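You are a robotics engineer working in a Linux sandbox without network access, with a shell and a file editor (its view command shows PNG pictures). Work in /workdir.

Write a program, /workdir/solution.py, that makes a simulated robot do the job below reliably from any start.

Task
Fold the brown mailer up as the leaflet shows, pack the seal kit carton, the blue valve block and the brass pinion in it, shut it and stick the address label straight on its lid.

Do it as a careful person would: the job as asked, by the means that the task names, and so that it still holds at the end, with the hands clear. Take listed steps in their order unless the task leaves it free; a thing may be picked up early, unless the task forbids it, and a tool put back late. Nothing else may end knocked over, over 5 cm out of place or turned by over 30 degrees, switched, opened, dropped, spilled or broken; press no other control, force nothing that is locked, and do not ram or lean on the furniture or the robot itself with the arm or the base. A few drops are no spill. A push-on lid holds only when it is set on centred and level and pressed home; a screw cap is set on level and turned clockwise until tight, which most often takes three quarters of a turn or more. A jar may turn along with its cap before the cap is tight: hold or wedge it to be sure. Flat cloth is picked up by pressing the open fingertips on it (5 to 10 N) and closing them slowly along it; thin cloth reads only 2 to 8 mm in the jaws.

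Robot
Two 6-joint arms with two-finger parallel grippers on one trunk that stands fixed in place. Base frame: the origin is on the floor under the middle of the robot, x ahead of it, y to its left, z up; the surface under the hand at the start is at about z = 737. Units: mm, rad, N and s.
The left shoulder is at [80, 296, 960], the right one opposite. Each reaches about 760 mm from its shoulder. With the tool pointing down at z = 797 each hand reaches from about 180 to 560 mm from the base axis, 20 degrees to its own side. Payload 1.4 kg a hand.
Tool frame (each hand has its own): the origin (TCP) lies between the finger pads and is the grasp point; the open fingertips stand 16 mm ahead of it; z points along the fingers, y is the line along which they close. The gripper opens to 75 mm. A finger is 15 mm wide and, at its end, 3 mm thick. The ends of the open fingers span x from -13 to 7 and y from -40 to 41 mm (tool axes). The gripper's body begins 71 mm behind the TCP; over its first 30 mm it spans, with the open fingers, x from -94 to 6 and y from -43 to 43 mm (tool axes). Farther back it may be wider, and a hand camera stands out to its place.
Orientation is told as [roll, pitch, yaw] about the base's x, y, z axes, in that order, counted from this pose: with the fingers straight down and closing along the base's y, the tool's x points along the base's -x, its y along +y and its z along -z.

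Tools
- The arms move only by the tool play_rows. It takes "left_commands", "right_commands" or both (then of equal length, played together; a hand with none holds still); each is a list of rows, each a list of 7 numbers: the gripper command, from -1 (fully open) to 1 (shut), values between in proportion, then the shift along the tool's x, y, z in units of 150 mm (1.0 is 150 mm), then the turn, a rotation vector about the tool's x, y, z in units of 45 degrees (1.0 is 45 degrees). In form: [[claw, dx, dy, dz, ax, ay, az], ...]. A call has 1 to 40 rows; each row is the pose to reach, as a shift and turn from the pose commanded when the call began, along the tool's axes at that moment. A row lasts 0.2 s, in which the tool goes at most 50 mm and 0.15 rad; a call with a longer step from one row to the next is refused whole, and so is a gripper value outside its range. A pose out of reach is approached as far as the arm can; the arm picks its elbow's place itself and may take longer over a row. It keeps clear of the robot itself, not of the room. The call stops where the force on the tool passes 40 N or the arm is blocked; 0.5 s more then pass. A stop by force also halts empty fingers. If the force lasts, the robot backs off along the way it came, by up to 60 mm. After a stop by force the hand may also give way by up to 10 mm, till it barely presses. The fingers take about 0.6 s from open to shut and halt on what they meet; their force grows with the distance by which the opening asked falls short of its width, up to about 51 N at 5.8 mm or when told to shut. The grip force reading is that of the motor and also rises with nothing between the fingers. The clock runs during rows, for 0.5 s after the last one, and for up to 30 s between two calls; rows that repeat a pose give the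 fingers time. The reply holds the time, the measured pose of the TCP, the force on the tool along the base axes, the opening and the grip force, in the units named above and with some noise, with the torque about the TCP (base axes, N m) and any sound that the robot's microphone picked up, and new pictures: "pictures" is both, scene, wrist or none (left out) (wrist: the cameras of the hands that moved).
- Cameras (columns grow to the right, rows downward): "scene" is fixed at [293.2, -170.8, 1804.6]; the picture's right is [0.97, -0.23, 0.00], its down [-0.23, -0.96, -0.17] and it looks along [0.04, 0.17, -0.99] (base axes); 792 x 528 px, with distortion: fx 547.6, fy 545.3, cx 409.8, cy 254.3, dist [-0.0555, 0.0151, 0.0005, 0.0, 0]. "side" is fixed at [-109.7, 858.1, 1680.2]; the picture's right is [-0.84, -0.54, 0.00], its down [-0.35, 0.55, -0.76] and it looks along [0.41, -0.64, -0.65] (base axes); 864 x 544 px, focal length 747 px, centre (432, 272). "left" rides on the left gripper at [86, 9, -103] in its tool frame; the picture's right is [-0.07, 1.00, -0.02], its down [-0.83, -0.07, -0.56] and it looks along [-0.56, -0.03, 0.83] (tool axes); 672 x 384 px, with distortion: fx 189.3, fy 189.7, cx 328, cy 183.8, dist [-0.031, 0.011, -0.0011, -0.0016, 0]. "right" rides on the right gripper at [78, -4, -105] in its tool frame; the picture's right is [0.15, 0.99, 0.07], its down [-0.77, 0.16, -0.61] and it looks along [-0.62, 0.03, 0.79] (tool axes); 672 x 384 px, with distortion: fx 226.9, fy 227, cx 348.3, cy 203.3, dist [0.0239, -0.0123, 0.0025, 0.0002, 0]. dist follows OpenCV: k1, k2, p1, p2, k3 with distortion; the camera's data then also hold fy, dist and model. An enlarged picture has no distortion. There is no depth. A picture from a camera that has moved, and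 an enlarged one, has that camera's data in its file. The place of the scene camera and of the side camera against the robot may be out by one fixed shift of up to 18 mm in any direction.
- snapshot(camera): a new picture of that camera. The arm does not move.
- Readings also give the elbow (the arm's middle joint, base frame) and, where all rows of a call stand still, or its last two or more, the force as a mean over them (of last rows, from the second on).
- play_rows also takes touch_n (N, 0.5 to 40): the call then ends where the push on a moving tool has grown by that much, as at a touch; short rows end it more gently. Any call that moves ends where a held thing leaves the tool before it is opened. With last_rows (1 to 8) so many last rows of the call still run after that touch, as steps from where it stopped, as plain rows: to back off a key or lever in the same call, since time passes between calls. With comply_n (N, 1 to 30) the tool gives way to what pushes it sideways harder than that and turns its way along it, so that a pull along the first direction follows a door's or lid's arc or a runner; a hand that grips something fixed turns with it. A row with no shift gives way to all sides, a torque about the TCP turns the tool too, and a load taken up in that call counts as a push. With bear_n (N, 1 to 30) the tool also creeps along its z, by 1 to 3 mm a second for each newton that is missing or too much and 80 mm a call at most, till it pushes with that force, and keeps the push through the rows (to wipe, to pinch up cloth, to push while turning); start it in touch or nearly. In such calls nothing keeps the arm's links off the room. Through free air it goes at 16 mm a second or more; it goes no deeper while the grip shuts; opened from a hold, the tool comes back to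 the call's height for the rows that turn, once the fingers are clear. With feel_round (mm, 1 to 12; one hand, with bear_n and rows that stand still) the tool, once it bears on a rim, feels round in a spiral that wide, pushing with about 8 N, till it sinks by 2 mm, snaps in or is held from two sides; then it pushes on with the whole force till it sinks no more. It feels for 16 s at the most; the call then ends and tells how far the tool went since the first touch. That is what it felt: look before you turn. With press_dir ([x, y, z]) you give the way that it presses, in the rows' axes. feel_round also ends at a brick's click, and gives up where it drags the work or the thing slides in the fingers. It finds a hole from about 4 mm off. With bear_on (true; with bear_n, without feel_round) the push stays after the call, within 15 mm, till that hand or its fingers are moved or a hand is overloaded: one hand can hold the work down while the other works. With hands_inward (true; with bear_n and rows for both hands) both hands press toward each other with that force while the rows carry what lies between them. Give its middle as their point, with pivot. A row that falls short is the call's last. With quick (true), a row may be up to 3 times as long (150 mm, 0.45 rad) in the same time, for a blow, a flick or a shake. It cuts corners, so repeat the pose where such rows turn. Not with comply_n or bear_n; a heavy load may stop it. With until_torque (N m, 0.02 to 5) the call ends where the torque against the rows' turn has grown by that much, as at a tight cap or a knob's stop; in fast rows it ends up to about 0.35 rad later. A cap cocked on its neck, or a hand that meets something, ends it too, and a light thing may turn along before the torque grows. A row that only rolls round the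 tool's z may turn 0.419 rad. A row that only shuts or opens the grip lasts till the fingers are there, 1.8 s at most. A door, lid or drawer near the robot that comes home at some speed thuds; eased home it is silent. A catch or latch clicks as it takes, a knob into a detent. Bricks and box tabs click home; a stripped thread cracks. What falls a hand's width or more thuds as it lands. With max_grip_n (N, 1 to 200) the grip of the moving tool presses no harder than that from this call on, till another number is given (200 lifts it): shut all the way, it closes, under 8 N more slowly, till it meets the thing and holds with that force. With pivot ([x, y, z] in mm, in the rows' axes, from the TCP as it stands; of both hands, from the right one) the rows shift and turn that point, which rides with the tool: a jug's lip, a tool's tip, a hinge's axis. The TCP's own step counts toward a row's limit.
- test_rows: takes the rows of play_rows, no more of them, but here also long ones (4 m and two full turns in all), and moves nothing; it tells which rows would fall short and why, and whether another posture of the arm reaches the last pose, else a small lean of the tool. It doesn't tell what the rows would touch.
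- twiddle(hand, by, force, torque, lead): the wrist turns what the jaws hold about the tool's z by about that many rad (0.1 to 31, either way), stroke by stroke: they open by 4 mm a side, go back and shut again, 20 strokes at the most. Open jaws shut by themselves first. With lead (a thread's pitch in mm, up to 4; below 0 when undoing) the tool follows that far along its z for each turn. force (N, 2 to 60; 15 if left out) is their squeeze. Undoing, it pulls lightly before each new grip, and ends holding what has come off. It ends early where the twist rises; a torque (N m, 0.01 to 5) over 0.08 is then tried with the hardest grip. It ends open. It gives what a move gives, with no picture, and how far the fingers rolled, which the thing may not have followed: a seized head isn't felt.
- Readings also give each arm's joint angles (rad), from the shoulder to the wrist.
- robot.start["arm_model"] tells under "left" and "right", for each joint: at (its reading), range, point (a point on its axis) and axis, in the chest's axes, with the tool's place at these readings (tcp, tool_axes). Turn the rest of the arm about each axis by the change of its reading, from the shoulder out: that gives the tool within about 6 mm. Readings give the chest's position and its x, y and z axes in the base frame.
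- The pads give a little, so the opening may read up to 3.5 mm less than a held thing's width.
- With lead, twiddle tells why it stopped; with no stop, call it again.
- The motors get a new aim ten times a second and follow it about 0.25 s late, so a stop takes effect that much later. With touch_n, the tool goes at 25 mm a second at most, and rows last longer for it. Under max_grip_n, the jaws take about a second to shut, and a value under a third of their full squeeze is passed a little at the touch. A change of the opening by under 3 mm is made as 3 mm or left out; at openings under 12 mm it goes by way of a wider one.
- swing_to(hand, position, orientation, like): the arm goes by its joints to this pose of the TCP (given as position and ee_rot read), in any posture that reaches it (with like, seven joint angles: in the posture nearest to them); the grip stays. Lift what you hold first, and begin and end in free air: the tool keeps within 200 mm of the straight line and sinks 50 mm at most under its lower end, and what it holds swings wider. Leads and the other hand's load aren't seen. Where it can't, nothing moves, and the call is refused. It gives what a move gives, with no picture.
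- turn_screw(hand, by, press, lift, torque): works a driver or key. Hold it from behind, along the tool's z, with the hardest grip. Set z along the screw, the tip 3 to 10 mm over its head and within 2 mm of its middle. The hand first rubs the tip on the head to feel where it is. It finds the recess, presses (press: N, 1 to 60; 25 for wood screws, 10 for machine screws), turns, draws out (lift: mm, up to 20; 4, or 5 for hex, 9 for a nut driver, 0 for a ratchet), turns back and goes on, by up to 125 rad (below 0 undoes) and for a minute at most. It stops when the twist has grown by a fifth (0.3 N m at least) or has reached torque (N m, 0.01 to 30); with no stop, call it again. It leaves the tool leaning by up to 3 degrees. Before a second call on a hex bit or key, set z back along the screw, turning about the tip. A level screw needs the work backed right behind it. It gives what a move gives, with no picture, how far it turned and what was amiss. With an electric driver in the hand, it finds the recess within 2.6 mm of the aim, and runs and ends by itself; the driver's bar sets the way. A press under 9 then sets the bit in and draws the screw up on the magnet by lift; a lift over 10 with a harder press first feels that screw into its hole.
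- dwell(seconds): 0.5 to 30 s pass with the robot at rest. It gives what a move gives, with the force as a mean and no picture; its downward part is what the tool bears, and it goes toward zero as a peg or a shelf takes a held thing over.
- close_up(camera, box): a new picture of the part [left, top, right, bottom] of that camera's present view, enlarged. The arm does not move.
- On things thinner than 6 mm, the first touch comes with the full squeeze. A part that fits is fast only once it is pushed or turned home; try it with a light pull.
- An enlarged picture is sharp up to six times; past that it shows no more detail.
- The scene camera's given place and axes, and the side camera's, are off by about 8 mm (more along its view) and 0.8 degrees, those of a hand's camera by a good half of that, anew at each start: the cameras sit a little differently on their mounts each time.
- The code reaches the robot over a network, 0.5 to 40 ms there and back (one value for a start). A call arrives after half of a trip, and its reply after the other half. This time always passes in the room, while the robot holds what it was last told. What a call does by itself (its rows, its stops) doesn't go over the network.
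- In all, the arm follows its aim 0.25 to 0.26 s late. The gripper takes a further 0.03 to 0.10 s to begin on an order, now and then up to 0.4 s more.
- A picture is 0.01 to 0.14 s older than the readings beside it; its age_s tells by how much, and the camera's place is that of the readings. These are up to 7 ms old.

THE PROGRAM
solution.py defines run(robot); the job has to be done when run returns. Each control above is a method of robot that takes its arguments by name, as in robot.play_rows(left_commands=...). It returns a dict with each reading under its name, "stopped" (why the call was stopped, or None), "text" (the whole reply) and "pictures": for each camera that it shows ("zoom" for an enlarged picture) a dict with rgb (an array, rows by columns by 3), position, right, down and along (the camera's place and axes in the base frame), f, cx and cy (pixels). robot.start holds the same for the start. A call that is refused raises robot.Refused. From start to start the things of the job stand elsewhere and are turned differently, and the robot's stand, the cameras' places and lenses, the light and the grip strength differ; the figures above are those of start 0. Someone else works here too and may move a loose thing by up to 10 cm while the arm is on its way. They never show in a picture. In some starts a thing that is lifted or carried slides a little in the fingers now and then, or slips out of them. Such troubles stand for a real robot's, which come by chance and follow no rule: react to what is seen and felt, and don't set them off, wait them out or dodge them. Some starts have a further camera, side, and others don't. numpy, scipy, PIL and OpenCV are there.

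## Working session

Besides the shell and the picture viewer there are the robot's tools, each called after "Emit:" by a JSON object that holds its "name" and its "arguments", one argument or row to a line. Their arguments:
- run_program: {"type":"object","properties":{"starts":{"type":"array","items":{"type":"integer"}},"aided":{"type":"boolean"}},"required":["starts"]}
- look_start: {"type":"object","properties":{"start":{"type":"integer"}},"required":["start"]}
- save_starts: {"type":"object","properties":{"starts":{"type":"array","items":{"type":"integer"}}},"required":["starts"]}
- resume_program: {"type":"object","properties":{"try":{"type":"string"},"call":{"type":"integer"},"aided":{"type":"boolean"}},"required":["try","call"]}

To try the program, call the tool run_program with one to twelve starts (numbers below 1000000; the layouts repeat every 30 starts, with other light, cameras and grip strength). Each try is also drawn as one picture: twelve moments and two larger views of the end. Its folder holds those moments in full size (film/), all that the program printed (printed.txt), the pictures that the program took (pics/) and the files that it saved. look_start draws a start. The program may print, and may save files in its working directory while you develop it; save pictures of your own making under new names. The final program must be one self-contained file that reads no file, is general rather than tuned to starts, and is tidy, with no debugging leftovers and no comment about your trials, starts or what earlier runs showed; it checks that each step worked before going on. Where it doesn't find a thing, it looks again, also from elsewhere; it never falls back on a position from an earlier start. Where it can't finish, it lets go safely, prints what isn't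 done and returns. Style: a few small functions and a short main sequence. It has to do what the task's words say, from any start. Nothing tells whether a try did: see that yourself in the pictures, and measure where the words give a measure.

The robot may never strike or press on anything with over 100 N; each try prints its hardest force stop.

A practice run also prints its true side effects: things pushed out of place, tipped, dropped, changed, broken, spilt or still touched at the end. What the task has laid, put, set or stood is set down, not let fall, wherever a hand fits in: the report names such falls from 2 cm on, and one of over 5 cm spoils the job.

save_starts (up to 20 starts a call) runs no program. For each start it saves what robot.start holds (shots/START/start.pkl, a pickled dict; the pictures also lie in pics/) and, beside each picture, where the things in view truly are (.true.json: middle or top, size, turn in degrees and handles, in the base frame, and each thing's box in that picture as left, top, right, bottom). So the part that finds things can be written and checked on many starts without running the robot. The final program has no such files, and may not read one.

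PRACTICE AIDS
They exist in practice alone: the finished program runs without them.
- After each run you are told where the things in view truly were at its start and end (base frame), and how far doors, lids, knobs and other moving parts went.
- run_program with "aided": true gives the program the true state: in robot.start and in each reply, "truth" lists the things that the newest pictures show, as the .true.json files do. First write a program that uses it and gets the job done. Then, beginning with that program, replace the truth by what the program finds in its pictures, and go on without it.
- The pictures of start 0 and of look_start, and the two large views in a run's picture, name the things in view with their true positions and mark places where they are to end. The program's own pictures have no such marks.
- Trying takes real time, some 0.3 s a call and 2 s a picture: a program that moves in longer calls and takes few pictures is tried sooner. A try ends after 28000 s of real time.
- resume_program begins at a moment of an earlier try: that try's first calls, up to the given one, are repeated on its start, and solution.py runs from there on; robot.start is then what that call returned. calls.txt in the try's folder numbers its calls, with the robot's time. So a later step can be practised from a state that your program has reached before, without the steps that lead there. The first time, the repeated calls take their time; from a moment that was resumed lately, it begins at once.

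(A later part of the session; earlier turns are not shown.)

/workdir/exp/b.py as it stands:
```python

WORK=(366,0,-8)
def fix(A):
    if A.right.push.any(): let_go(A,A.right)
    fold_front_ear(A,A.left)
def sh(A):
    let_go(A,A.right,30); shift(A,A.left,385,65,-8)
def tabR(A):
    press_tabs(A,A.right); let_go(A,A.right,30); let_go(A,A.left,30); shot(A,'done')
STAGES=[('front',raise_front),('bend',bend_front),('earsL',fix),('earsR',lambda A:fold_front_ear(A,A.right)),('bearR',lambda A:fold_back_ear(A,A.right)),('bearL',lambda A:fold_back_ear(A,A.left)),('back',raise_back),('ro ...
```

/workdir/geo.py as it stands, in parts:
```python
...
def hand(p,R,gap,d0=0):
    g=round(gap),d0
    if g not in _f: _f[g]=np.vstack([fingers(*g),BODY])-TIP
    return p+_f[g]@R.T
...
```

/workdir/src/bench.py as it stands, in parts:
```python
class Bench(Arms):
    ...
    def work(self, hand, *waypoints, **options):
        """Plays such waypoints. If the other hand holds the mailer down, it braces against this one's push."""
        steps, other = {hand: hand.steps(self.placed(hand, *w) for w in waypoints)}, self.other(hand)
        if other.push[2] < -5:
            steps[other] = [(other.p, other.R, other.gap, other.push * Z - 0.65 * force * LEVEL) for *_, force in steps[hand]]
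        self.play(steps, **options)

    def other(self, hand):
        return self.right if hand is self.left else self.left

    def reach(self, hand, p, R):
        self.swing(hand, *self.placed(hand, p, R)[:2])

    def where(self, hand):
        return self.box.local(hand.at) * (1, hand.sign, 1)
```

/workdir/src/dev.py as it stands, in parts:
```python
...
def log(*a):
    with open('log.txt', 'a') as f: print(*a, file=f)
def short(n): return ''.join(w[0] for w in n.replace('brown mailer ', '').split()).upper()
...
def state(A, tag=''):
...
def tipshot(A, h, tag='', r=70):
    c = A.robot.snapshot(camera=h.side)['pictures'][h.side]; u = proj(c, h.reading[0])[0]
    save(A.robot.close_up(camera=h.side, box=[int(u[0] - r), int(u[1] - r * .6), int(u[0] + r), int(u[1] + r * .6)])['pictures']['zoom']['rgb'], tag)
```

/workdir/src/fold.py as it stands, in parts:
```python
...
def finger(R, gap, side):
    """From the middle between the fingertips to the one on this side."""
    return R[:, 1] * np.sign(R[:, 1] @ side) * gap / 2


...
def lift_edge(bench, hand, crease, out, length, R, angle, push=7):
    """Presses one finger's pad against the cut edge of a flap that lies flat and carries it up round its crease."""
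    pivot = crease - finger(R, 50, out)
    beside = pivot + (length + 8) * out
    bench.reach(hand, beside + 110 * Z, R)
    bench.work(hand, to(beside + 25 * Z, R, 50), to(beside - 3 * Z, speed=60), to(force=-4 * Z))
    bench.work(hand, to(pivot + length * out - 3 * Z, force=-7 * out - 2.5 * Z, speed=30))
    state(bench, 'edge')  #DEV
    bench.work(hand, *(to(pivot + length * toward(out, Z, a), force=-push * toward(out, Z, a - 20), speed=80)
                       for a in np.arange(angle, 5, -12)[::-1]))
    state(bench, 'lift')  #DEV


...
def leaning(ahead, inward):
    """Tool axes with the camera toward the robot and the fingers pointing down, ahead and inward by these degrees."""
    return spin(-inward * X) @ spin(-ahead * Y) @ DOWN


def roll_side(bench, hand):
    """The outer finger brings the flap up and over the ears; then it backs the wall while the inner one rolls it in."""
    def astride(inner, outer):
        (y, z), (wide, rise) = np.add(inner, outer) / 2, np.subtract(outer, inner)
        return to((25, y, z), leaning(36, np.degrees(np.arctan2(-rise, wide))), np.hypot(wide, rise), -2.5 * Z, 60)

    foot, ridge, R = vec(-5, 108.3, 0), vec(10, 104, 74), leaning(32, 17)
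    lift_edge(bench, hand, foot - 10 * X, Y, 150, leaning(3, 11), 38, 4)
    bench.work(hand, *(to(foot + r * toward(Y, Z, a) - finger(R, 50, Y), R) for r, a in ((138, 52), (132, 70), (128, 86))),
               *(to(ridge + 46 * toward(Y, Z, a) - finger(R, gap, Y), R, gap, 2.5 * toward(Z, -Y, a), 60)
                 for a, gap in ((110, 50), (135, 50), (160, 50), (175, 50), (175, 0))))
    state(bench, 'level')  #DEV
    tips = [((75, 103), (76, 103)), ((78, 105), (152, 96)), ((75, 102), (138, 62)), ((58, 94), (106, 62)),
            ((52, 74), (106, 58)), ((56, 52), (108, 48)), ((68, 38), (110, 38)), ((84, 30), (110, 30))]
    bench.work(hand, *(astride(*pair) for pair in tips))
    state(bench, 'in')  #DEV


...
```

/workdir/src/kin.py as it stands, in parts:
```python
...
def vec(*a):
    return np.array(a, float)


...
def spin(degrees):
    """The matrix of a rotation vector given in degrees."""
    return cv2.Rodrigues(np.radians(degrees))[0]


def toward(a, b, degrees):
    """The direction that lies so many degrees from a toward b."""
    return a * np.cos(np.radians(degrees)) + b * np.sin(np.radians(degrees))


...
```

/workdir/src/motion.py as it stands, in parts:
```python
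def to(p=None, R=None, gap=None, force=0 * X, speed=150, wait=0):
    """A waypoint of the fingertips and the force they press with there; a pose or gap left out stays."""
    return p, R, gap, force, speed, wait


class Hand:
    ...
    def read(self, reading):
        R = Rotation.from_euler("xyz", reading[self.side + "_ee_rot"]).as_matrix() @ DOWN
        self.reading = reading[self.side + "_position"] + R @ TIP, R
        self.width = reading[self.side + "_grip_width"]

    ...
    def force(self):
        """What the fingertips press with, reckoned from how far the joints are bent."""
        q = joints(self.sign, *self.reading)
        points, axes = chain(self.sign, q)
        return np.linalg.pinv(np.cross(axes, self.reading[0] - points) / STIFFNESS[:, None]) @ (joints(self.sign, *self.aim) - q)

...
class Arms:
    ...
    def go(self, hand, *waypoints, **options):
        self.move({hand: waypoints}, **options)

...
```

Emit:
{"name": "resume_program", "arguments": {
  "try": "044_start0",
  "call": 145,
  "aided": true
}}

```text
start 0: the program ran to its end; ended at 233 s after 13 calls; force stops 0; side effects: sp box right inner is still touched; sp box left side is still touched; sp box left inner is still touched; sp box left roll is still touched; picture: runs/046_start0/film.png
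truly, at the start (base frame, mm): brown mailer middle [382.0, 15.0, 739.0], turned -96.0 degrees; seal kit carton middle [328.0, 345.0, 746.0], turned 45.0 degrees; brown mailer inside top [386.0, 15.0, 740.0], turned -96.0 degrees; blue valve block middle [481.0, 296.0, 745.0], turned -13.0 degrees; brass pinion middle [250.0, 260.0, 745.0], turned 61.0 degrees; address label middle [371.0, -345.0, 812.0], turned -84.0 degrees; label feeder middle [406.0, -342.0, 775.0], turned -84.0 degrees; brown mailer left front ear middle [297.0, 161.0, 739.0], turned to -0.0 degrees (shut 90.0, open 0.0); brown mailer left inner wall middle [408.0, 238.0, 739.0], turned to 0.0 degrees (shut 90.0, open 0.0); brown mailer left wall top middle [403.0, 199.0, 739.0], turned to 0.0 degrees (shut 90.0, open 0.0); brown mailer left outer wall middle [399.0, 160.0, 739.0], turned to 0.0 degrees (shut 90.0, open 0.0); brown mailer right inner wall middle [357.0, -207.0, 739.0], turned to 0.0 degrees (shut 90.0, open 0.0); brown mailer right wall top middle [362.0, -168.0, 739.0], turned to 0.0 degrees (shut 90.0, open 0.0); brown mailer front wall middle [280.0, 27.0, 739.0], turned to 0.0 degrees (shut 90.0, open 0.0); brown mailer left back ear middle [499.0, 138.0, 739.0], turned to 0.0 degrees (shut 90.0, open 0.0); brown mailer right outer wall middle [366.0, -129.0, 739.0], turned to -0.0 degrees (shut 90.0, open 0.0)
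truly, at the end (base frame, mm): brown mailer middle [376.0, 66.0, 739.0], turned -98.0 degrees; seal kit carton middle [328.0, 345.0, 746.0], turned 45.0 degrees; brown mailer inside top [380.0, 65.0, 740.0], turned -98.0 degrees; blue valve block middle [481.0, 296.0, 745.0], turned -13.0 degrees; brass pinion middle [250.0, 260.0, 745.0], turned 61.0 degrees; address label middle [371.0, -345.0, 812.0], turned -84.0 degrees; brown mailer left outer wall middle [390.0, 173.0, 775.0], turned to 90.0 degrees (shut 90.0, open 0.0); brown mailer left inner wall middle [389.0, 166.0, 777.0], turned to 98.6 degrees (shut 90.0, open 0.0); brown mailer left back ear middle [428.0, 165.0, 775.0], turned to 89.6 degrees (shut 90.0, open 0.0); brown mailer right inner wall middle [345.0, -156.0, 746.0], turned to 2.9 degrees (shut 90.0, open 0.0); brown mailer left wall top middle [390.0, 169.0, 812.0], turned to 81.8 degrees (shut 90.0, open 0.0); brown mailer left front ear middle [352.0, 175.0, 775.0], turned to 89.6 degrees (shut 90.0, open 0.0); brown mailer right wall top middle [350.0, -117.0, 741.0], turned to 3.1 degrees (shut 90.0, open 0.0); brown mailer right outer wall middle [356.0, -78.0, 740.0], turned to 1.7 degrees (shut 90.0, open 0.0); brown mailer back wall middle [443.0, 56.0, 775.0], turned to 87.2 degrees (shut 90.0, open 0.0); brown mailer left lid wing middle [465.0, 179.0, 877.0], turned to 0.0 degrees (shut 90.0, open 0.0)
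truly, parts that move: brown mailer left front ear turns from 90 (shut) to 0 (open) degrees: -0 at the start, -0 to 89.6 on the way, 89.6 at the end; brown mailer left inner wall turns from 90 (shut) to 0 (open) degrees: 0 at the start, 0 to 98.6 on the way, 98.6 at the end; brown mailer left wall top turns from 90 (shut) to 0 (open) degrees: 0 at the start, 0 to 81.8 on the way, 81.8 at the end; brown mailer left outer wall turns from 90 (shut) to 0 (open) degrees: 0 at the start, 0 to 90 on the way, 90 at the end; brown mailer right inner wall turns from 90 (shut) to 0 (open) degrees: 0 at the start, 0 to 2.9 on the way, 2.9 at the end; brown mailer right wall top turns from 90 (shut) to 0 (open) degrees: 0 at the start, 0 to 3.1 on the way, 3.1 at the end; brown mailer front wall turns from 90 (shut) to 0 (open) degrees: 0 at the start, 0 to 87.2 on the way, 87.2 at the end; brown mailer left back ear turns from 90 (shut) to 0 (open) degrees: 0 at the start, 0 to 89.6 on the way, 89.6 at the end
```

```bash
cd /workdir && ./last 1 2 600
```

```text
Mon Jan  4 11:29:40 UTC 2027
== runs/046_start0
== rollR call 145
[down] 230 l=(25,104,17 e 3,-1,1 w8 F-0.3,-0.0,-10.6 N10) r=(-14,-244,3 e -1,3,-1 w50 F-0.0,1.1,-5.5 N5) box=376,65,739,-8,0 BW=87 FW=87 LBE=90 LFE=90 LIW=99 LOW=90 LWT=82 RBE=88 RFE=90
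[edge] 231 l=(25,102,18 e 3,1,1 w8 F0.1,-4.3,-11.2 N7) r=(-14,-230,5 e -1,-4,-3 w50 F-0.1,6.7,-4.2 N10)
[2] 232 r=(-14,-230,12 e -1,-4,-2 w50 F0.1,6.1,1.4 N8)
[4] 233 r=(-14,-229,18 e -1,-4,-2 w50 F0.2,6.4,0.5 N6) RIW=3 ROW=2 RWT=3
[rollR done] 233 
```

View /workdir/pics/m.png

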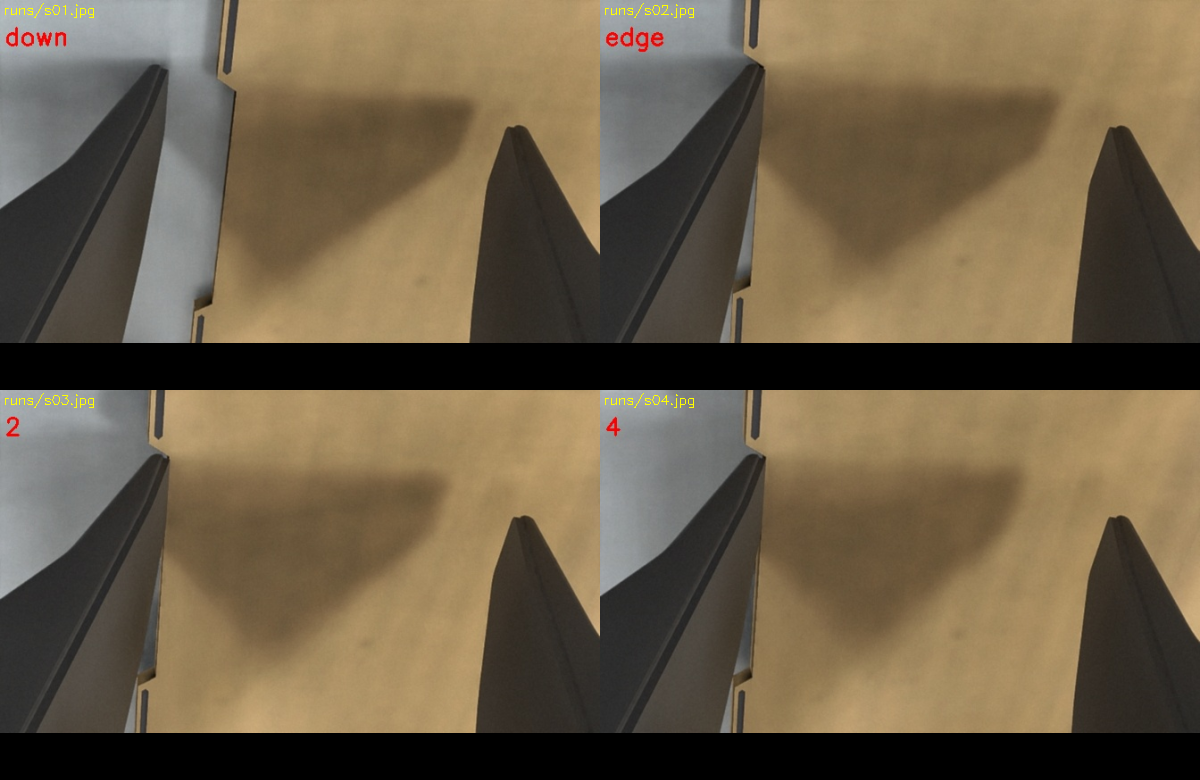

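```bash
cd /workdir && python3 - <<'E'
s=open('src/fold.py').read()
s=s.replace("vec(-5, 108.3, 0)","vec(0, 108.3, 0)").replace("foot - 10 * X, Y, 150, leaning(3, 11), 38, 4)","foot, Y, 150, leaning(3, 11), 36, 4.5)")
open('src/fold.py','w').write(s)
E
./mk exp/b.py from=044_start0:rollR;  python3 dry.py 0 378 2 -7
```

```text
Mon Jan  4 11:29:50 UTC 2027
resume 044_start0 call 145
!! left J4 raise_front:525>hold_down:494=2
!! left BODY press_tabs:631=20
!! right BODY tabR:745>press_tabs:631=15
dry: t 253 calls 133
```

Emit:
{"name": "resume_program", "arguments": {
  "try": "044_start0",
  "call": 145,
  "aided": true
}}

```text
start 0: the program ran to its end; ended at 281 s after 22 calls; force stops 0; side effects: none; picture: runs/047_start0/film.png
truly, at the start (base frame, mm): brown mailer middle [382.0, 15.0, 739.0], turned -96.0 degrees; seal kit carton middle [328.0, 345.0, 746.0], turned 45.0 degrees; brown mailer inside top [386.0, 15.0, 740.0], turned -96.0 degrees; blue valve block middle [481.0, 296.0, 745.0], turned -13.0 degrees; brass pinion middle [250.0, 260.0, 745.0], turned 61.0 degrees; address label middle [371.0, -345.0, 812.0], turned -84.0 degrees; label feeder middle [406.0, -342.0, 775.0], turned -84.0 degrees; brown mailer left front ear middle [297.0, 161.0, 739.0], turned to -0.0 degrees (shut 90.0, open 0.0); brown mailer left inner wall middle [408.0, 238.0, 739.0], turned to 0.0 degrees (shut 90.0, open 0.0); brown mailer left wall top middle [403.0, 199.0, 739.0], turned to 0.0 degrees (shut 90.0, open 0.0); brown mailer left outer wall middle [399.0, 160.0, 739.0], turned to 0.0 degrees (shut 90.0, open 0.0); brown mailer right inner wall middle [357.0, -207.0, 739.0], turned to 0.0 degrees (shut 90.0, open 0.0);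 brown mailer right wall top middle [362.0, -168.0, 739.0], turned to 0.0 degrees (shut 90.0, open 0.0); brown mailer front wall middle [280.0, 27.0, 739.0], turned to 0.0 degrees (shut 90.0, open 0.0); brown mailer left back ear middle [499.0, 138.0, 739.0], turned to 0.0 degrees (shut 90.0, open 0.0); brown mailer right outer wall middle [366.0, -129.0, 739.0], turned to -0.0 degrees (shut 90.0, open 0.0)
truly, at the end (base frame, mm): brown mailer middle [371.0, 62.0, 739.0], turned -99.0 degrees; seal kit carton middle [328.0, 345.0, 746.0], turned 45.0 degrees; brown mailer inside top [375.0, 61.0, 740.0], turned -99.0 degrees; blue valve block middle [481.0, 296.0, 745.0], turned -13.0 degrees; brass pinion middle [250.0, 260.0, 745.0], turned 61.0 degrees; address label middle [371.0, -345.0, 812.0], turned -84.0 degrees; brown mailer right lid wing middle [419.0, -72.0, 877.0], turned to -1.5 degrees (shut 90.0, open 0.0); brown mailer left lid wing middle [459.0, 174.0, 877.0], turned to 0.0 degrees (shut 90.0, open 0.0); brown mailer left wall top middle [388.0, 166.0, 812.0], turned to 85.9 degrees (shut 90.0, open 0.0); brown mailer right inner wall middle [335.0, -159.0, 739.0], turned to 0.2 degrees (shut 90.0, open 0.0); brown mailer right front ear middle [318.0, -37.0, 774.0], turned to 87.3 degrees (shut 90.0, open 0.0); brown mailer right wall top middle [341.0, -120.0, 739.0], turned to 0.1 degrees (shut 90.0, open 0.0); brown mailer left front ear middle [353.0, 172.0, 774.0], turned to 89.6 degrees (shut 90.0, open 0.0); brown mailer left outer wall middle [389.0, 169.0, 775.0], turned to 89.6 degrees (shut 90.0, open 0.0); brown mailer left inner wall middle [388.0, 162.0, 776.0], turned to 93.5 degrees (shut 90.0, open 0.0); brown mailer right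 back ear middle [390.0, -51.0, 774.0], turned to 83.8 degrees (shut 90.0, open 0.0)
truly, parts that move: brown mailer left front ear turns from 90 (shut) to 0 (open) degrees: -0 at the start, -0 to 89.9 on the way, 89.6 at the end; brown mailer left inner wall turns from 90 (shut) to 0 (open) degrees: 0 at the start, 0 to 98.8 on the way, 93.5 at the end; brown mailer left wall top turns from 90 (shut) to 0 (open) degrees: 0 at the start, 0 to 86.4 on the way, 85.9 at the end; brown mailer left outer wall turns from 90 (shut) to 0 (open) degrees: 0 at the start, 0 to 90.3 on the way, 89.6 at the end; brown mailer right inner wall turns from 90 (shut) to 0 (open) degrees: 0 at the start, -0.1 to 0.2 on the way, 0.2 at the end; brown mailer right wall top turns from 90 (shut) to 0 (open) degrees: 0 at the start, -0.2 to 0.1 on the way, 0.1 at the end; brown mailer front wall turns from 90 (shut) to 0 (open) degrees: 0 at the start, 0 to 90.3 on the way, 90.3 at the end; brown mailer left back ear turns from 90 (shut) to 0 (open) degrees: 0 at the start, 0 to 89.9 on the way, 89.6 at the end
```

```bash
cd /workdir && ./last 1 1 700
```

```text
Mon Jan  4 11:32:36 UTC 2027
== runs/047_start0
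== rollR call 145
[edge] 231 l=(25,102,18 e 3,1,1 w8 F0.0,-4.4,-11.0 N12) r=(1,-230,5 e -1,-3,-3 w50 F0.1,6.4,-4.2 N7) box=376,65,739,-8,0 BW=87 FW=87 LBE=90 LFE=90 LIW=99 LOW=90 LWT=82 RBE=88 RFE=90
[lift] 233 r=(4,-188,94 e -4,-17,-1 w50 F-0.3,-0.2,1.8 N3) RBE=84
[level] 238 l=(26,104,18 e 3,-1,1 w8 F-0.1,-0.3,-11.0 N13) r=(1,-66,66 e 9,8,12 w0 F-0.2,0.0,0.2 N5)
[in] 243 r=(17,-99,25 e 8,2,5 w26 F1.6,0.4,-2.4 N3)
[rollR done] 243 
== tabR call 151
[sq] 244 r=(17,-104,22 e 11,-1,6 w2 F2.5,-0.1,-0.0 N2) BW=89 RBE=89
[12] 247 r=(25,-104,20 e 3,-1,0 w2 F3.0,-0.1,-11.8 N12)
[sq] 249 r=(26,-104,24 e 2,-1,4 w2 F-1.7,-0.5,2.5 N5)
[17] 252 r=(23,-106,10 e 5,1,10 w3 F1.6,-1.3,-10.5 N9) BW=91
[sq] 253 l=(28,101,17 e 3,1,1 w8 F-0.4,0.3,-10.2 N11) r=(23,-109,19 e 5,4,9 w2 F-1.3,-0.9,4.2 N4) box=375,62,742,-8,2 RBE=87 RFE=88
[22] 257 r=(22,-111,7 e 6,6,13 w3 F2.4,-1.6,-14.1 N15) box=375,62,739,-8,0
[sq] 258 r=(22,-109,17 e 6,4,11 w2 F-2.5,-1.0,5.5 N8) box=374,61,741,-8,2
[27] 262 r=(17,-113,5 e 11,8,15 w3 F3.4,-1.8,-18.9 N18) box=373,62,739,-9,0 LIW=97
[sq] 264 r=(23,-108,16 e 5,3,12 w2 F-2.7,-0.5,6.0 N6) box=373,62,741,-9,1 LWT=84
[33] 267 r=(18,-115,1 e 10,10,19 w3 F3.7,-2.6,-22.2 N20) box=372,62,739,-9,0
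[sq] 269 l=(27,98,17 e 3,4,1 w9 F-0.3,0.9,-10.3 N11) r=(20,-113,16 e 8,8,12 w2 F-2.0,-1.0,5.2 N4) box=370,59,742,-10,2 LIW=95 RFE=86
[33] 272 r=(17,-119,0 e 11,14,20 w3 F3.3,-2.4,-21.9 N21) box=370,60,739,-10,0
[tabR done] 281 l=(-42,230,166 e 2,-0,4 w30 F-2.1,-0.4,3.3 N4) r=(-37,-226,173 e -3,-4,-3 w30 F0.1,0.2,-0.7 N3) box=371,62,739,-9,0 FW=90 LWT=86 RBE=84
== end call 167
[end done] 281 
```

```bash
cd /workdir && cat > exp/t.py <<'E'
def t(A):
    h=A.right; out=Y; length=150
    A.reach(h,vec(0,245,110),leaning(3,11))
    for f,sp,ah,ti,gap in [(7,80,3,11,50),(7,25,3,11,50),(4.5,25,3,11,50),(3,25,3,11,50),(4.5,80,3,11,50),(4.5,80,3,6,74),(4.5,80,3,17,50),(4.5,80,-2,11,50),(4.5,80,8,11,50),(3,50,0,6,74),(3,50,0,17,50),(3,50,0,25,50)]:
        R=leaning(ah,ti); pivot=vec(0,108.3,0)-finger(R,gap,Y); beside=pivot+(length+8)*out
        A.work(h,to(beside+25*Z,R,gap),to(beside-3*Z,speed=60),to(force=-4*Z),to(wait=.4),to(pivot+length*out-3*Z,force=-7*out-2.5*Z,speed=30)); e=A.where(h)
        A.work(h,to(pivot+length*toward(out,Z,9),force=-f*toward(out,Z,9-20),speed=sp))
        log(f,sp,ah,ti,gap,e+finger(R,gap,Y),A.where(h)+finger(R,gap,Y),h.force@A.box.R,[round(t['now']) for n,t in TRUTH.items() if short(n) in('RIW','RWT','ROW')])
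        A.work(h,to(beside+25*Z+10*Y))
STAGES=[('rollR',t)]
E
./mk exp/t.py from=044_start0:rollR
```

```text
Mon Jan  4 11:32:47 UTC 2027
resume 044_start0 call 145
```

Emit:
{"name": "resume_program", "arguments": {
  "try": "044_start0",
  "call": 145,
  "aided": true
}}

```text
start 0: the program ran to its end; ended at 286 s after 37 calls; force stops 0; side effects: sp box left side is still touched; sp box left inner is still touched; picture: runs/048_start0/film.png
truly, at the start (base frame, mm): brown mailer middle [382.0, 15.0, 739.0], turned -96.0 degrees; seal kit carton middle [328.0, 345.0, 746.0], turned 45.0 degrees; brown mailer inside top [386.0, 15.0, 740.0], turned -96.0 degrees; blue valve block middle [481.0, 296.0, 745.0], turned -13.0 degrees; brass pinion middle [250.0, 260.0, 745.0], turned 61.0 degrees; address label middle [371.0, -345.0, 812.0], turned -84.0 degrees; label feeder middle [406.0, -342.0, 775.0], turned -84.0 degrees; brown mailer left front ear middle [297.0, 161.0, 739.0], turned to -0.0 degrees (shut 90.0, open 0.0); brown mailer left inner wall middle [408.0, 238.0, 739.0], turned to 0.0 degrees (shut 90.0, open 0.0); brown mailer left wall top middle [403.0, 199.0, 739.0], turned to 0.0 degrees (shut 90.0, open 0.0); brown mailer left outer wall middle [399.0, 160.0, 739.0], turned to 0.0 degrees (shut 90.0, open 0.0); brown mailer right inner wall middle [357.0, -207.0, 739.0], turned to 0.0 degrees (shut 90.0, open 0.0); brown mailer right wall top middle [362.0, -168.0, 739.0], turned to 0.0 degrees (shut 90.0, open 0.0); brown mailer front wall middle [280.0, 27.0, 739.0], turned to 0.0 degrees (shut 90.0, open 0.0); brown mailer left back ear middle [499.0, 138.0, 739.0], turned to 0.0 degrees (shut 90.0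, open 0.0); brown mailer right outer wall middle [366.0, -129.0, 739.0], turned to -0.0 degrees (shut 90.0, open 0.0)
truly, at the end (base frame, mm): brown mailer middle [376.0, 66.0, 739.0], turned -98.0 degrees; seal kit carton middle [328.0, 345.0, 746.0], turned 45.0 degrees; brown mailer inside top [380.0, 65.0, 740.0], turned -98.0 degrees; blue valve block middle [481.0, 296.0, 745.0], turned -13.0 degrees; brass pinion middle [250.0, 260.0, 745.0], turned 61.0 degrees; address label middle [371.0, -345.0, 812.0], turned -84.0 degrees; brown mailer left outer wall middle [391.0, 173.0, 775.0], turned to 90.0 degrees (shut 90.0, open 0.0); brown mailer left inner wall middle [390.0, 167.0, 777.0], turned to 98.6 degrees (shut 90.0, open 0.0); brown mailer left back ear middle [428.0, 165.0, 775.0], turned to 89.6 degrees (shut 90.0, open 0.0); brown mailer left wall top middle [390.0, 170.0, 812.0], turned to 81.8 degrees (shut 90.0, open 0.0); brown mailer left front ear middle [353.0, 175.0, 775.0], turned to 89.6 degrees (shut 90.0, open 0.0); brown mailer right inner wall middle [347.0, -156.0, 739.0], turned to 0.5 degrees (shut 90.0, open 0.0); brown mailer right wall top middle [352.0, -117.0, 739.0], turned to 0.3 degrees (shut 90.0, open 0.0); brown mailer back wall middle [444.0, 57.0, 775.0], turned to 87.2 degrees (shut 90.0, open 0.0); brown mailer right outer wall middle [357.0, -78.0, 739.0], turned to -0.0 degrees (shut 90.0, open 0.0); brown mailer left lid wing middle [465.0, 180.0, 877.0], turned to 0.0 degrees (shut 90.0, open 0.0)
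truly, parts that move: brown mailer left front ear turns from 90 (shut) to 0 (open) degrees: -0 at the start, -0 to 89.7 on the way, 89.6 at the end; brown mailer left inner wall turns from 90 (shut) to 0 (open) degrees: 0 at the start, 0 to 98.6 on the way, 98.6 at the end; brown mailer left wall top turns from 90 (shut) to 0 (open) degrees: 0 at the start, 0 to 81.9 on the way, 81.8 at the end; brown mailer left outer wall turns from 90 (shut) to 0 (open) degrees: 0 at the start, 0 to 90.1 on the way, 90 at the end; brown mailer right inner wall turns from 90 (shut) to 0 (open) degrees: 0 at the start, 0 to 6.2 on the way, 0.5 at the end; brown mailer right wall top turns from 90 (shut) to 0 (open) degrees: 0 at the start, 0 to 6.4 on the way, 0.3 at the end; brown mailer front wall turns from 90 (shut) to 0 (open) degrees: 0 at the start, 0 to 87.2 on the way, 87.2 at the end; brown mailer left back ear turns from 90 (shut) to 0 (open) degrees: 0 at the start, 0 to 89.7 on the way, 89.6 at the end
```

```bash
cd /workdir && ./last 1 2 600
```

```text
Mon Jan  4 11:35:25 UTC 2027
== runs/048_start0
== rollR call 145
7 80 3 11 50 [  2.8 254.9  -0.3] [  0.4 251.3  27.5] [ 0.5  6.2 -1. ] [6, 4, 6]
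7 25 3 11 50 [  1.2 254.4  -1. ] [  1.2 251.3  24.5] [0.1 5.9 1.6] [6, 3, 6]
4.5 25 3 11 50 [  1.2 254.1  -0.6] [  0.6 252.9  23. ] [-0.2  3.1  2.2] [4, 5, 4]
3 25 3 11 50 [  2.6 253.8  -0.6] [  2.5 253.2  22.6] [-0.5  1.6  2.4] [3, 6, 4]
4.5 80 3 11 50 [  1.8 254.   -0.7] [  1.9 252.7  24.2] [-0.3  3.3  1.5] [4, 6, 4]
4.5 80 3 6 74 [  0.9 254.4  -0.3] [  1.4 252.8  22.9] [0.2 3.  1.8] [3, 6, 4]
4.5 80 3 17 50 [  2.5 254.3  -0.3] [  2.5 253.1  22.4] [-0.6  2.7  3.1] [3, 5, 4]
4.5 80 -2 11 50 [  2.2 253.8  -1. ] [  2.8 252.7  24.4] [0.  3.1 0.7] [4, 6, 4]
4.5 80 8 11 50 [  0.6 253.9   0.5] [ -0.1 252.4  23.7] [-0.4  2.8  2.2] [4, 5, 4]
3 50 0 6 74 [  2.4 253.7  -1.1] [  3.1 253.1  23.3] [-0.2  1.8  1.2] [3, 6, 4]
3 50 0 17 50 [  3.1 254.5  -0.8] [  3.  253.9  22.5] [-0.6  1.2  2.4] [3, 6, 3]
3 50 0 25 50 [  1.1 255.   -0. ] [  2.  253.5  23.8] [-0.1  1.9  1.3] [4, 6, 4]
[rollR done] 286 l=(26,105,18 e 3,-2,1 w8 F0.1,-0.3,-11.0 N8) r=(-0,-252,35 e 0,-1,1 w50 F-0.1,-0.7,1.1 N6) box=376,66,739,-8,0 BW=87 FW=87 LBE=90 LFE=90 LIW=99 LOW=90 LWT=82 RBE=84 RFE=90
```

```bash
cd /workdir; python3 - <<'E'
s=open('src/fold.py').read()
s=s.replace("leaning(3, 11), 36, 4.5)","leaning(3, 11), 36, 6)")
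s=s.replace("""    state(bench, 'edge')  #DEV
""","""    state(bench, 'edge')  #DEV
    length = min(length, (bench.where(hand) - pivot) @ out)
""")
open('src/fold.py','w').write(s)
E
./mk exp/b.py from=044_start0:rollR
```

```text
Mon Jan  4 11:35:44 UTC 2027
resume 044_start0 call 145
```

Emit:
{"name": "resume_program", "arguments": {
  "try": "044_start0",
  "call": 145,
  "aided": true
}}

```text
start 0: the program ran to its end; ended at 280 s after 22 calls; force stops 0; side effects: none; picture: runs/049_start0/film.png
truly, at the start (base frame, mm): brown mailer middle [382.0, 15.0, 739.0], turned -96.0 degrees; seal kit carton middle [328.0, 345.0, 746.0], turned 45.0 degrees; brown mailer inside top [386.0, 15.0, 740.0], turned -96.0 degrees; blue valve block middle [481.0, 296.0, 745.0], turned -13.0 degrees; brass pinion middle [250.0, 260.0, 745.0], turned 61.0 degrees; address label middle [371.0, -345.0, 812.0], turned -84.0 degrees; label feeder middle [406.0, -342.0, 775.0], turned -84.0 degrees; brown mailer left front ear middle [297.0, 161.0, 739.0], turned to -0.0 degrees (shut 90.0, open 0.0); brown mailer left inner wall middle [408.0, 238.0, 739.0], turned to 0.0 degrees (shut 90.0, open 0.0); brown mailer left wall top middle [403.0, 199.0, 739.0], turned to 0.0 degrees (shut 90.0, open 0.0); brown mailer left outer wall middle [399.0, 160.0, 739.0], turned to 0.0 degrees (shut 90.0, open 0.0); brown mailer right inner wall middle [357.0, -207.0, 739.0], turned to 0.0 degrees (shut 90.0, open 0.0); brown mailer right wall top middle [362.0, -168.0, 739.0], turned to 0.0 degrees (shut 90.0, open 0.0); brown mailer front wall middle [280.0, 27.0, 739.0], turned to 0.0 degrees (shut 90.0, open 0.0); brown mailer left back ear middle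 [499.0, 138.0, 739.0], turned to 0.0 degrees (shut 90.0, open 0.0); brown mailer right outer wall middle [366.0, -129.0, 739.0], turned to -0.0 degrees (shut 90.0, open 0.0)
truly, at the end (base frame, mm): brown mailer middle [371.0, 63.0, 739.0], turned -100.0 degrees; seal kit carton middle [328.0, 345.0, 746.0], turned 45.0 degrees; brown mailer inside top [375.0, 62.0, 740.0], turned -100.0 degrees; blue valve block middle [481.0, 296.0, 745.0], turned -13.0 degrees; brass pinion middle [250.0, 260.0, 745.0], turned 61.0 degrees; address label middle [371.0, -345.0, 812.0], turned -84.0 degrees; brown mailer right lid wing middle [417.0, -71.0, 877.0], turned to -1.5 degrees (shut 90.0, open 0.0); brown mailer left lid wing middle [458.0, 175.0, 877.0], turned to 0.0 degrees (shut 90.0, open 0.0); brown mailer left wall top middle [389.0, 166.0, 812.0], turned to 86.0 degrees (shut 90.0, open 0.0); brown mailer right inner wall middle [334.0, -158.0, 740.0], turned to -1.4 degrees (shut 90.0, open 0.0); brown mailer right wall top middle [340.0, -120.0, 739.0], turned to 2.5 degrees (shut 90.0, open 0.0); brown mailer right front ear middle [318.0, -36.0, 773.0], turned to 87.5 degrees (shut 90.0, open 0.0); brown mailer left front ear middle [353.0, 172.0, 773.0], turned to 89.6 degrees (shut 90.0, open 0.0); brown mailer left outer wall middle [389.0, 170.0, 775.0], turned to 89.6 degrees (shut 90.0, open 0.0); brown mailer left inner wall middle [388.0, 163.0, 776.0], turned to 93.5 degrees (shut 90.0, open 0.0); brown mailer right back ear middle [389.0, -50.0, 774.0], turned to 83.8 degrees (shut 90.0, open 0.0)
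truly, parts that move: brown mailer left front ear turns from 90 (shut) to 0 (open) degrees: -0 at the start, -0 to 89.9 on the way, 89.6 at the end; brown mailer left inner wall turns from 90 (shut) to 0 (open) degrees: 0 at the start, 0 to 98.6 on the way, 93.5 at the end; brown mailer left wall top turns from 90 (shut) to 0 (open) degrees: 0 at the start, 0 to 86.5 on the way, 86 at the end; brown mailer left outer wall turns from 90 (shut) to 0 (open) degrees: 0 at the start, 0 to 90.3 on the way, 89.6 at the end; brown mailer right inner wall turns from 90 (shut) to 0 (open) degrees: 0 at the start, -1.5 to 0 on the way, -1.4 at the end; brown mailer right wall top turns from 90 (shut) to 0 (open) degrees: 0 at the start, 0 to 2.6 on the way, 2.5 at the end; brown mailer front wall turns from 90 (shut) to 0 (open) degrees: 0 at the start, 0 to 91 on the way, 91 at the end; brown mailer left back ear turns from 90 (shut) to 0 (open) degrees: 0 at the start, 0 to 89.9 on the way, 89.6 at the end
```

```bash
cd /workdir && ./last 1 1 700
```

```text
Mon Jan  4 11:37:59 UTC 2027
== runs/049_start0
== rollR call 145
[edge] 231 l=(25,102,18 e 3,1,1 w8 F0.1,-4.3,-11.1 N12) r=(1,-230,5 e -1,-3,-3 w50 F0.1,6.4,-3.9 N8) box=376,65,739,-8,0 BW=87 FW=87 LBE=90 LFE=90 LIW=99 LOW=90 LWT=82 RBE=88 RFE=90
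[lift] 233 r=(5,-185,91 e -5,-17,0 w49 F-0.4,1.5,1.9 N3) RBE=84 RWT=2
[level] 238 l=(26,104,18 e 3,-1,1 w8 F-0.2,-0.3,-10.8 N9) r=(1,-66,66 e 9,8,12 w0 F-0.1,0.1,0.3 N8)
[in] 243 r=(17,-101,24 e 8,4,6 w26 F0.9,0.1,-1.8 N2)
[rollR done] 243 
== tabR call 151
[sq] 244 r=(18,-104,22 e 10,-1,6 w2 F2.2,0.1,0.1 N2) RBE=90
[12] 247 r=(25,-105,20 e 3,-0,-0 w2 F3.7,0.1,-12.3 N12) BW=89
[sq] 248 r=(27,-104,24 e 1,-1,4 w2 F-1.8,-0.7,2.7 N4)
[17] 252 r=(22,-106,10 e 6,1,10 w3 F1.8,-1.1,-10.9 N11) BW=91
[sq] 254 l=(28,102,18 e 3,1,1 w8 F-0.2,0.3,-10.5 N11) r=(22,-109,19 e 6,4,9 w2 F-1.1,-0.9,3.8 N4) box=375,62,742,-8,2 RBE=87 RFE=87
[22] 257 r=(22,-111,8 e 6,6,12 w3 F2.2,-1.6,-14.8 N14) box=375,62,739,-8,0
[sq] 258 r=(22,-109,18 e 6,4,10 w2 F-2.5,-0.9,4.8 N5) box=374,62,741,-9,1 LIW=97
[27] 262 r=(18,-112,6 e 10,7,14 w3 F3.6,-1.7,-19.3 N17) box=374,62,739,-9,0
[sq] 264 r=(23,-109,18 e 5,4,10 w2 F-1.7,-0.0,4.1 N10) box=373,61,742,-9,2 LWT=84
[33] 267 r=(18,-115,2 e 10,10,18 w3 F3.7,-2.5,-22.2 N22) box=373,62,739,-9,0 RFE=89
[sq] 269 l=(27,98,17 e 3,4,2 w9 F-0.2,0.9,-10.1 N10) r=(20,-113,17 e 8,8,11 w2 F-1.3,-0.5,4.1 N6) box=370,59,743,-10,2 LIW=95 LWT=86 RFE=86
[33] 272 r=(18,-119,0 e 10,14,20 w3 F3.3,-2.5,-21.9 N21) box=370,60,739,-10,0 RBE=85
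[tabR done] 280 l=(-41,229,165 e 1,1,5 w30 F-2.4,-0.2,3.7 N3) r=(-37,-226,172 e -3,-4,-2 w30 F-0.2,0.0,-0.0 N2) box=371,63,739,-10,0 FW=91
== end call 167
[end done] 280 
```

```bash
cd /workdir && cat > exp/t.py <<'E'
def t(A):
    h=A.right; R=leaning(3,11); pivot=vec(0,108.3,0)-finger(R,50,Y); out=Y; length=150
    beside=pivot+(length+8)*out
    A.reach(h,beside+110*Z,R)
    A.work(h,to(beside+25*Z,R,50),to(beside-3*Z,speed=60),to(force=-4*Z))
    A.work(h,to(pivot+length*out-3*Z,force=-7*out-2.5*Z,speed=30)); state(A,'edge'); tipshot(A,h,'edge'); length=147
    for a in 8,12,16,20,24,30,36:
        A.work(h,to(pivot+length*toward(out,Z,a),force=-6*toward(out,Z,a-20),speed=80)); state(A,a); tipshot(A,h,str(a))
STAGES=[('rollR',t)]
E
./mk exp/t.py from=044_start0:rollR
```

```text
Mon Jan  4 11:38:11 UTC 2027
resume 044_start0 call 145
```

Emit:
{"name": "resume_program", "arguments": {
  "try": "044_start0",
  "call": 145,
  "aided": true
}}

```text
start 0: the program ran to its end; ended at 237 s after 26 calls; force stops 0; side effects: sp box left side is still touched; sp box left inner is still touched; sp box right dust is still touched; sp box left roll is still touched; picture: runs/050_start0/film.png
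truly, at the start (base frame, mm): brown mailer middle [382.0, 15.0, 739.0], turned -96.0 degrees; seal kit carton middle [328.0, 345.0, 746.0], turned 45.0 degrees; brown mailer inside top [386.0, 15.0, 740.0], turned -96.0 degrees; blue valve block middle [481.0, 296.0, 745.0], turned -13.0 degrees; brass pinion middle [250.0, 260.0, 745.0], turned 61.0 degrees; address label middle [371.0, -345.0, 812.0], turned -84.0 degrees; label feeder middle [406.0, -342.0, 775.0], turned -84.0 degrees; brown mailer left front ear middle [297.0, 161.0, 739.0], turned to -0.0 degrees (shut 90.0, open 0.0); brown mailer left inner wall middle [408.0, 238.0, 739.0], turned to 0.0 degrees (shut 90.0, open 0.0); brown mailer left wall top middle [403.0, 199.0, 739.0], turned to 0.0 degrees (shut 90.0, open 0.0); brown mailer left outer wall middle [399.0, 160.0, 739.0], turned to 0.0 degrees (shut 90.0, open 0.0); brown mailer right inner wall middle [357.0, -207.0, 739.0], turned to 0.0 degrees (shut 90.0, open 0.0); brown mailer right wall top middle [362.0, -168.0, 739.0], turned to 0.0 degrees (shut 90.0, open 0.0); brown mailer front wall middle [280.0, 27.0, 739.0], turned to 0.0 degrees (shut 90.0, open 0.0); brown mailer left back ear middle [499.0, 138.0, 739.0], turned to 0.0 degrees (shut 90.0, open 0.0); brown mailer right outer wall middle [366.0, -129.0, 739.0], turned to -0.0 degrees (shut 90.0, open 0.0)
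truly, at the end (base frame, mm): brown mailer middle [376.0, 65.0, 740.0], turned -98.0 degrees; seal kit carton middle [328.0, 345.0, 746.0], turned 45.0 degrees; brown mailer inside top [380.0, 65.0, 741.0], turned -98.0 degrees; blue valve block middle [481.0, 296.0, 745.0], turned -13.0 degrees; brass pinion middle [250.0, 260.0, 745.0], turned 61.0 degrees; address label middle [371.0, -345.0, 812.0], turned -84.0 degrees; brown mailer left outer wall middle [390.0, 173.0, 775.0], turned to 90.3 degrees (shut 90.0, open 0.0); brown mailer left inner wall middle [390.0, 167.0, 777.0], turned to 98.3 degrees (shut 90.0, open 0.0); brown mailer left back ear middle [428.0, 165.0, 775.0], turned to 89.9 degrees (shut 90.0, open 0.0); brown mailer left wall top middle [390.0, 170.0, 812.0], turned to 82.1 degrees (shut 90.0, open 0.0); brown mailer left front ear middle [352.0, 175.0, 775.0], turned to 89.9 degrees (shut 90.0, open 0.0); brown mailer right wall top middle [351.0, -118.0, 742.0], turned to -0.2 degrees (shut 90.0, open 0.0); brown mailer right lid wing middle [432.0, -66.0, 879.0], turned to 0.6 degrees (shut 90.0, open 0.0); brown mailer right inner wall middle [346.0, -157.0, 742.0], turned to 0.1 degrees (shut 90.0, open 0.0); brown mailer right outer wall middle [357.0, -78.0, 741.0], turned to 0.4 degrees (shut 90.0, open 0.0); brown mailer right back ear middle [399.0, -46.0, 777.0], turned to 83.8 degrees (shut 90.0, open 0.0)
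truly, parts that move: brown mailer left front ear turns from 90 (shut) to 0 (open) degrees: -0 at the start, -0 to 89.9 on the way, 89.9 at the end; brown mailer left inner wall turns from 90 (shut) to 0 (open) degrees: 0 at the start, 0 to 98.6 on the way, 98.3 at the end; brown mailer left wall top turns from 90 (shut) to 0 (open) degrees: 0 at the start, 0 to 82.1 on the way, 82.1 at the end; brown mailer left outer wall turns from 90 (shut) to 0 (open) degrees: 0 at the start, 0 to 90.3 on the way, 90.3 at the end; brown mailer right inner wall turns from 90 (shut) to 0 (open) degrees: 0 at the start, 0 to 10.9 on the way, 0.1 at the end; brown mailer right wall top turns from 90 (shut) to 0 (open) degrees: 0 at the start, -0.2 to 11.3 on the way, -0.2 at the end; brown mailer front wall turns from 90 (shut) to 0 (open) degrees: 0 at the start, 0 to 87.2 on the way, 87.2 at the end; brown mailer left back ear turns from 90 (shut) to 0 (open) degrees: 0 at the start, 0 to 89.9 on the way, 89.9 at the end
```

```bash
cd /workdir && ./last 1 4 380
```

```text
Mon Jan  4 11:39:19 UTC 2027
== runs/050_start0
== rollR call 145
[edge] 231 l=(25,102,18 e 3,1,1 w8 F0.1,-4.3,-11.2 N10) r=(1,-231,5 e -1,-3,-3 w50 F0.1,6.6,-4.4 N5) box=376,65,739,-8,0 BW=87 FW=87 LBE=90 LFE=90 LIW=99 LOW=90 LWT=82 RBE=88 RFE=90
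[8] 232 r=(-1,-228,26 e 1,-1,-1 w50 F-0.1,5.4,1.3 N6) RIW=6 ROW=3 RWT=6
[12] 233 r=(-0,-226,36 e 0,-2,-0 w50 F0.1,5.4,1.0 N5) RIW=8 RWT=8
[16] 234 r=(-0,-222,45 e 0,-3,0 w50 F0.1,5.1,1.1 N5) RIW=11 ROW=5 RWT=11
[20] 235 r=(1,-208,57 e -1,-14,-2 w50 F0.2,2.9,1.1 N4) RBE=84 RIW=0 ROW=1 RWT=0
[24] 235 r=(7,-191,71 e -7,-27,-7 w50 F-0.2,0.3,1.0 N3)
[30] 236 r=(6,-185,82 e -6,-26,-4 w50 F-0.4,-0.7,2.2 N2)
[36] 237 r=(4,-183,92 e -4,-20,-1 w50 F0.3,0.4,1.5 N4)
[rollR done] 237 
```

View /workdir/pics/m.png

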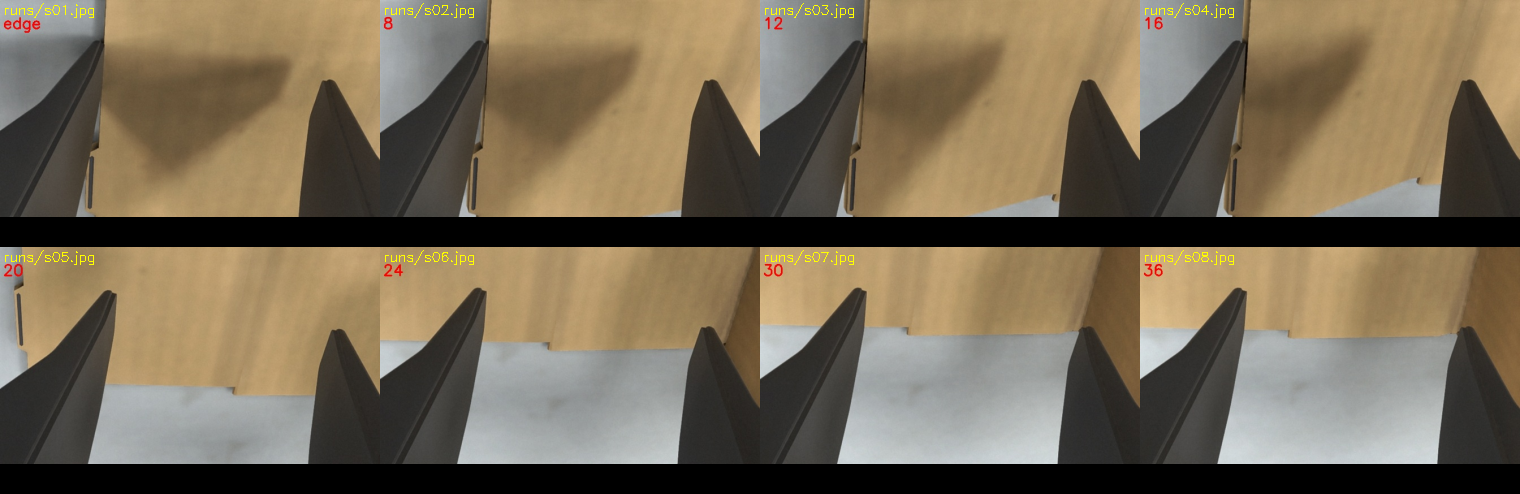

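```bash
cd /workdir; python3 - <<'E'
s=open('src/fold.py').read()
s=s.replace("""    lift_edge(bench, hand, foot, Y, 150, leaning(3, 11), 36, 6)
""","""    tip_box(bench, bench.other(hand), 6)
    lift_edge(bench, hand, foot, Y, 150, leaning(3, 18), 32, 5)
    tip_box(bench, bench.other(hand), -6)
""")
s=s.replace("def roll_side(","""def tip_box(bench, hand, degrees):
    \"\"\"The hand that holds one side rocks the box on that side's lower edge, which raises the other side.\"\"\"
    edge, turn = bench.box(0, 110 * hand.sign, 0), spin(-hand.sign * degrees * bench.box.R[:, 0])
    bench.go(hand, to(edge + turn @ (hand.p - edge), turn @ hand.R, force=hand.push * Z))
    state(bench, 'tip')  #DEV


def roll_side(""")
open('src/fold.py','w').write(s)
E
./mk exp/b.py from=044_start0:rollR
```

```text
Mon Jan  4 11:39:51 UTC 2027
resume 044_start0 call 145
```

Emit:
{"name": "resume_program", "arguments": {
  "try": "044_start0",
  "call": 145,
  "aided": true
}}

```text
start 0: the program ran to its end; ended at 262 s after 16 calls; force stops 0; side effects: none; picture: runs/051_start0/film.png
truly, at the start (base frame, mm): brown mailer middle [382.0, 15.0, 739.0], turned -96.0 degrees; seal kit carton middle [328.0, 345.0, 746.0], turned 45.0 degrees; brown mailer inside top [386.0, 15.0, 740.0], turned -96.0 degrees; blue valve block middle [481.0, 296.0, 745.0], turned -13.0 degrees; brass pinion middle [250.0, 260.0, 745.0], turned 61.0 degrees; address label middle [371.0, -345.0, 812.0], turned -84.0 degrees; label feeder middle [406.0, -342.0, 775.0], turned -84.0 degrees; brown mailer left front ear middle [297.0, 161.0, 739.0], turned to -0.0 degrees (shut 90.0, open 0.0); brown mailer left inner wall middle [408.0, 238.0, 739.0], turned to 0.0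 degrees (shut 90.0, open 0.0); brown mailer left wall top middle [403.0, 199.0, 739.0], turned to 0.0 degrees (shut 90.0, open 0.0); brown mailer left outer wall middle [399.0, 160.0, 739.0], turned to 0.0 degrees (shut 90.0, open 0.0); brown mailer right inner wall middle [357.0, -207.0, 739.0], turned to 0.0 degrees (shut 90.0, open 0.0); brown mailer right wall top middle [362.0, -168.0, 739.0], turned to 0.0 degrees (shut 90.0, open 0.0); brown mailer front wall middle [280.0, 27.0, 739.0], turned to 0.0 degrees (shut 90.0, open 0.0); brown mailer left back ear middle [499.0, 138.0, 739.0], turned to 0.0 degrees (shut 90.0, open 0.0); brown mailer right outer wall middle [366.0, -129.0, 739.0], turned to -0.0 degrees (shut 90.0, open 0.0)
truly, at the end (base frame, mm): brown mailer middle [377.0, 69.0, 739.0], turned -97.0 degrees; seal kit carton middle [328.0, 345.0, 746.0], turned 45.0 degrees; brown mailer inside top [381.0, 68.0, 740.0], turned -97.0 degrees; blue valve block middle [481.0, 296.0, 745.0], turned -13.0 degrees; brass pinion middle [250.0, 260.0, 745.0], turned 61.0 degrees; address label middle [371.0, -345.0, 812.0], turned -84.0 degrees; brown mailer right lid wing middle [430.0, -64.0, 877.0], turned to 0.5 degrees (shut 90.0, open 0.0); brown mailer left lid wing middle [461.0, 184.0, 877.0], turned to 0.0 degrees (shut 90.0, open 0.0); brown mailer right wall top middle [364.0, -36.0, 812.0], turned to 81.6 degrees (shut 90.0, open 0.0); brown mailer left wall top middle [391.0, 173.0, 812.0], turned to 81.4 degrees (shut 90.0, open 0.0); brown mailer left front ear middle [354.0, 177.0, 774.0], turned to 89.6 degrees (shut 90.0, open 0.0); brown mailer right front ear middle [328.0, -31.0, 774.0], turned to 89.6 degrees (shut 90.0, open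 0.0); brown mailer left outer wall middle [391.0, 176.0, 775.0], turned to 89.7 degrees (shut 90.0, open 0.0); brown mailer right outer wall middle [364.0, -39.0, 775.0], turned to 89.7 degrees (shut 90.0, open 0.0); brown mailer left inner wall middle [390.0, 169.0, 777.0], turned to 98.0 degrees (shut 90.0, open 0.0); brown mailer right inner wall middle [365.0, -32.0, 777.0], turned to 97.7 degrees (shut 90.0, open 0.0)
truly, parts that move: brown mailer left front ear turns from 90 (shut) to 0 (open) degrees: -0 at the start, -0 to 89.9 on the way, 89.6 at the end; brown mailer left inner wall turns from 90 (shut) to 0 (open) degrees: 0 at the start, 0 to 98.8 on the way, 98 at the end; brown mailer left wall top turns from 90 (shut) to 0 (open) degrees: 0 at the start, 0 to 82 on the way, 81.4 at the end; brown mailer left outer wall turns from 90 (shut) to 0 (open) degrees: 0 at the start, 0 to 90.3 on the way, 89.7 at the end; brown mailer right inner wall turns from 90 (shut) to 0 (open) degrees: 0 at the start, -0.7 to 109.7 on the way, 97.7 at the end; brown mailer right wall top turns from 90 (shut) to 0 (open) degrees: 0 at the start, -1.2 to 98.2 on the way, 81.6 at the end; brown mailer front wall turns from 90 (shut) to 0 (open) degrees: 0 at the start, 0 to 89.1 on the way, 89.1 at the end; brown mailer left back ear turns from 90 (shut) to 0 (open) degrees: 0 at the start, 0 to 89.9 on the way, 89.7 at the end
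```

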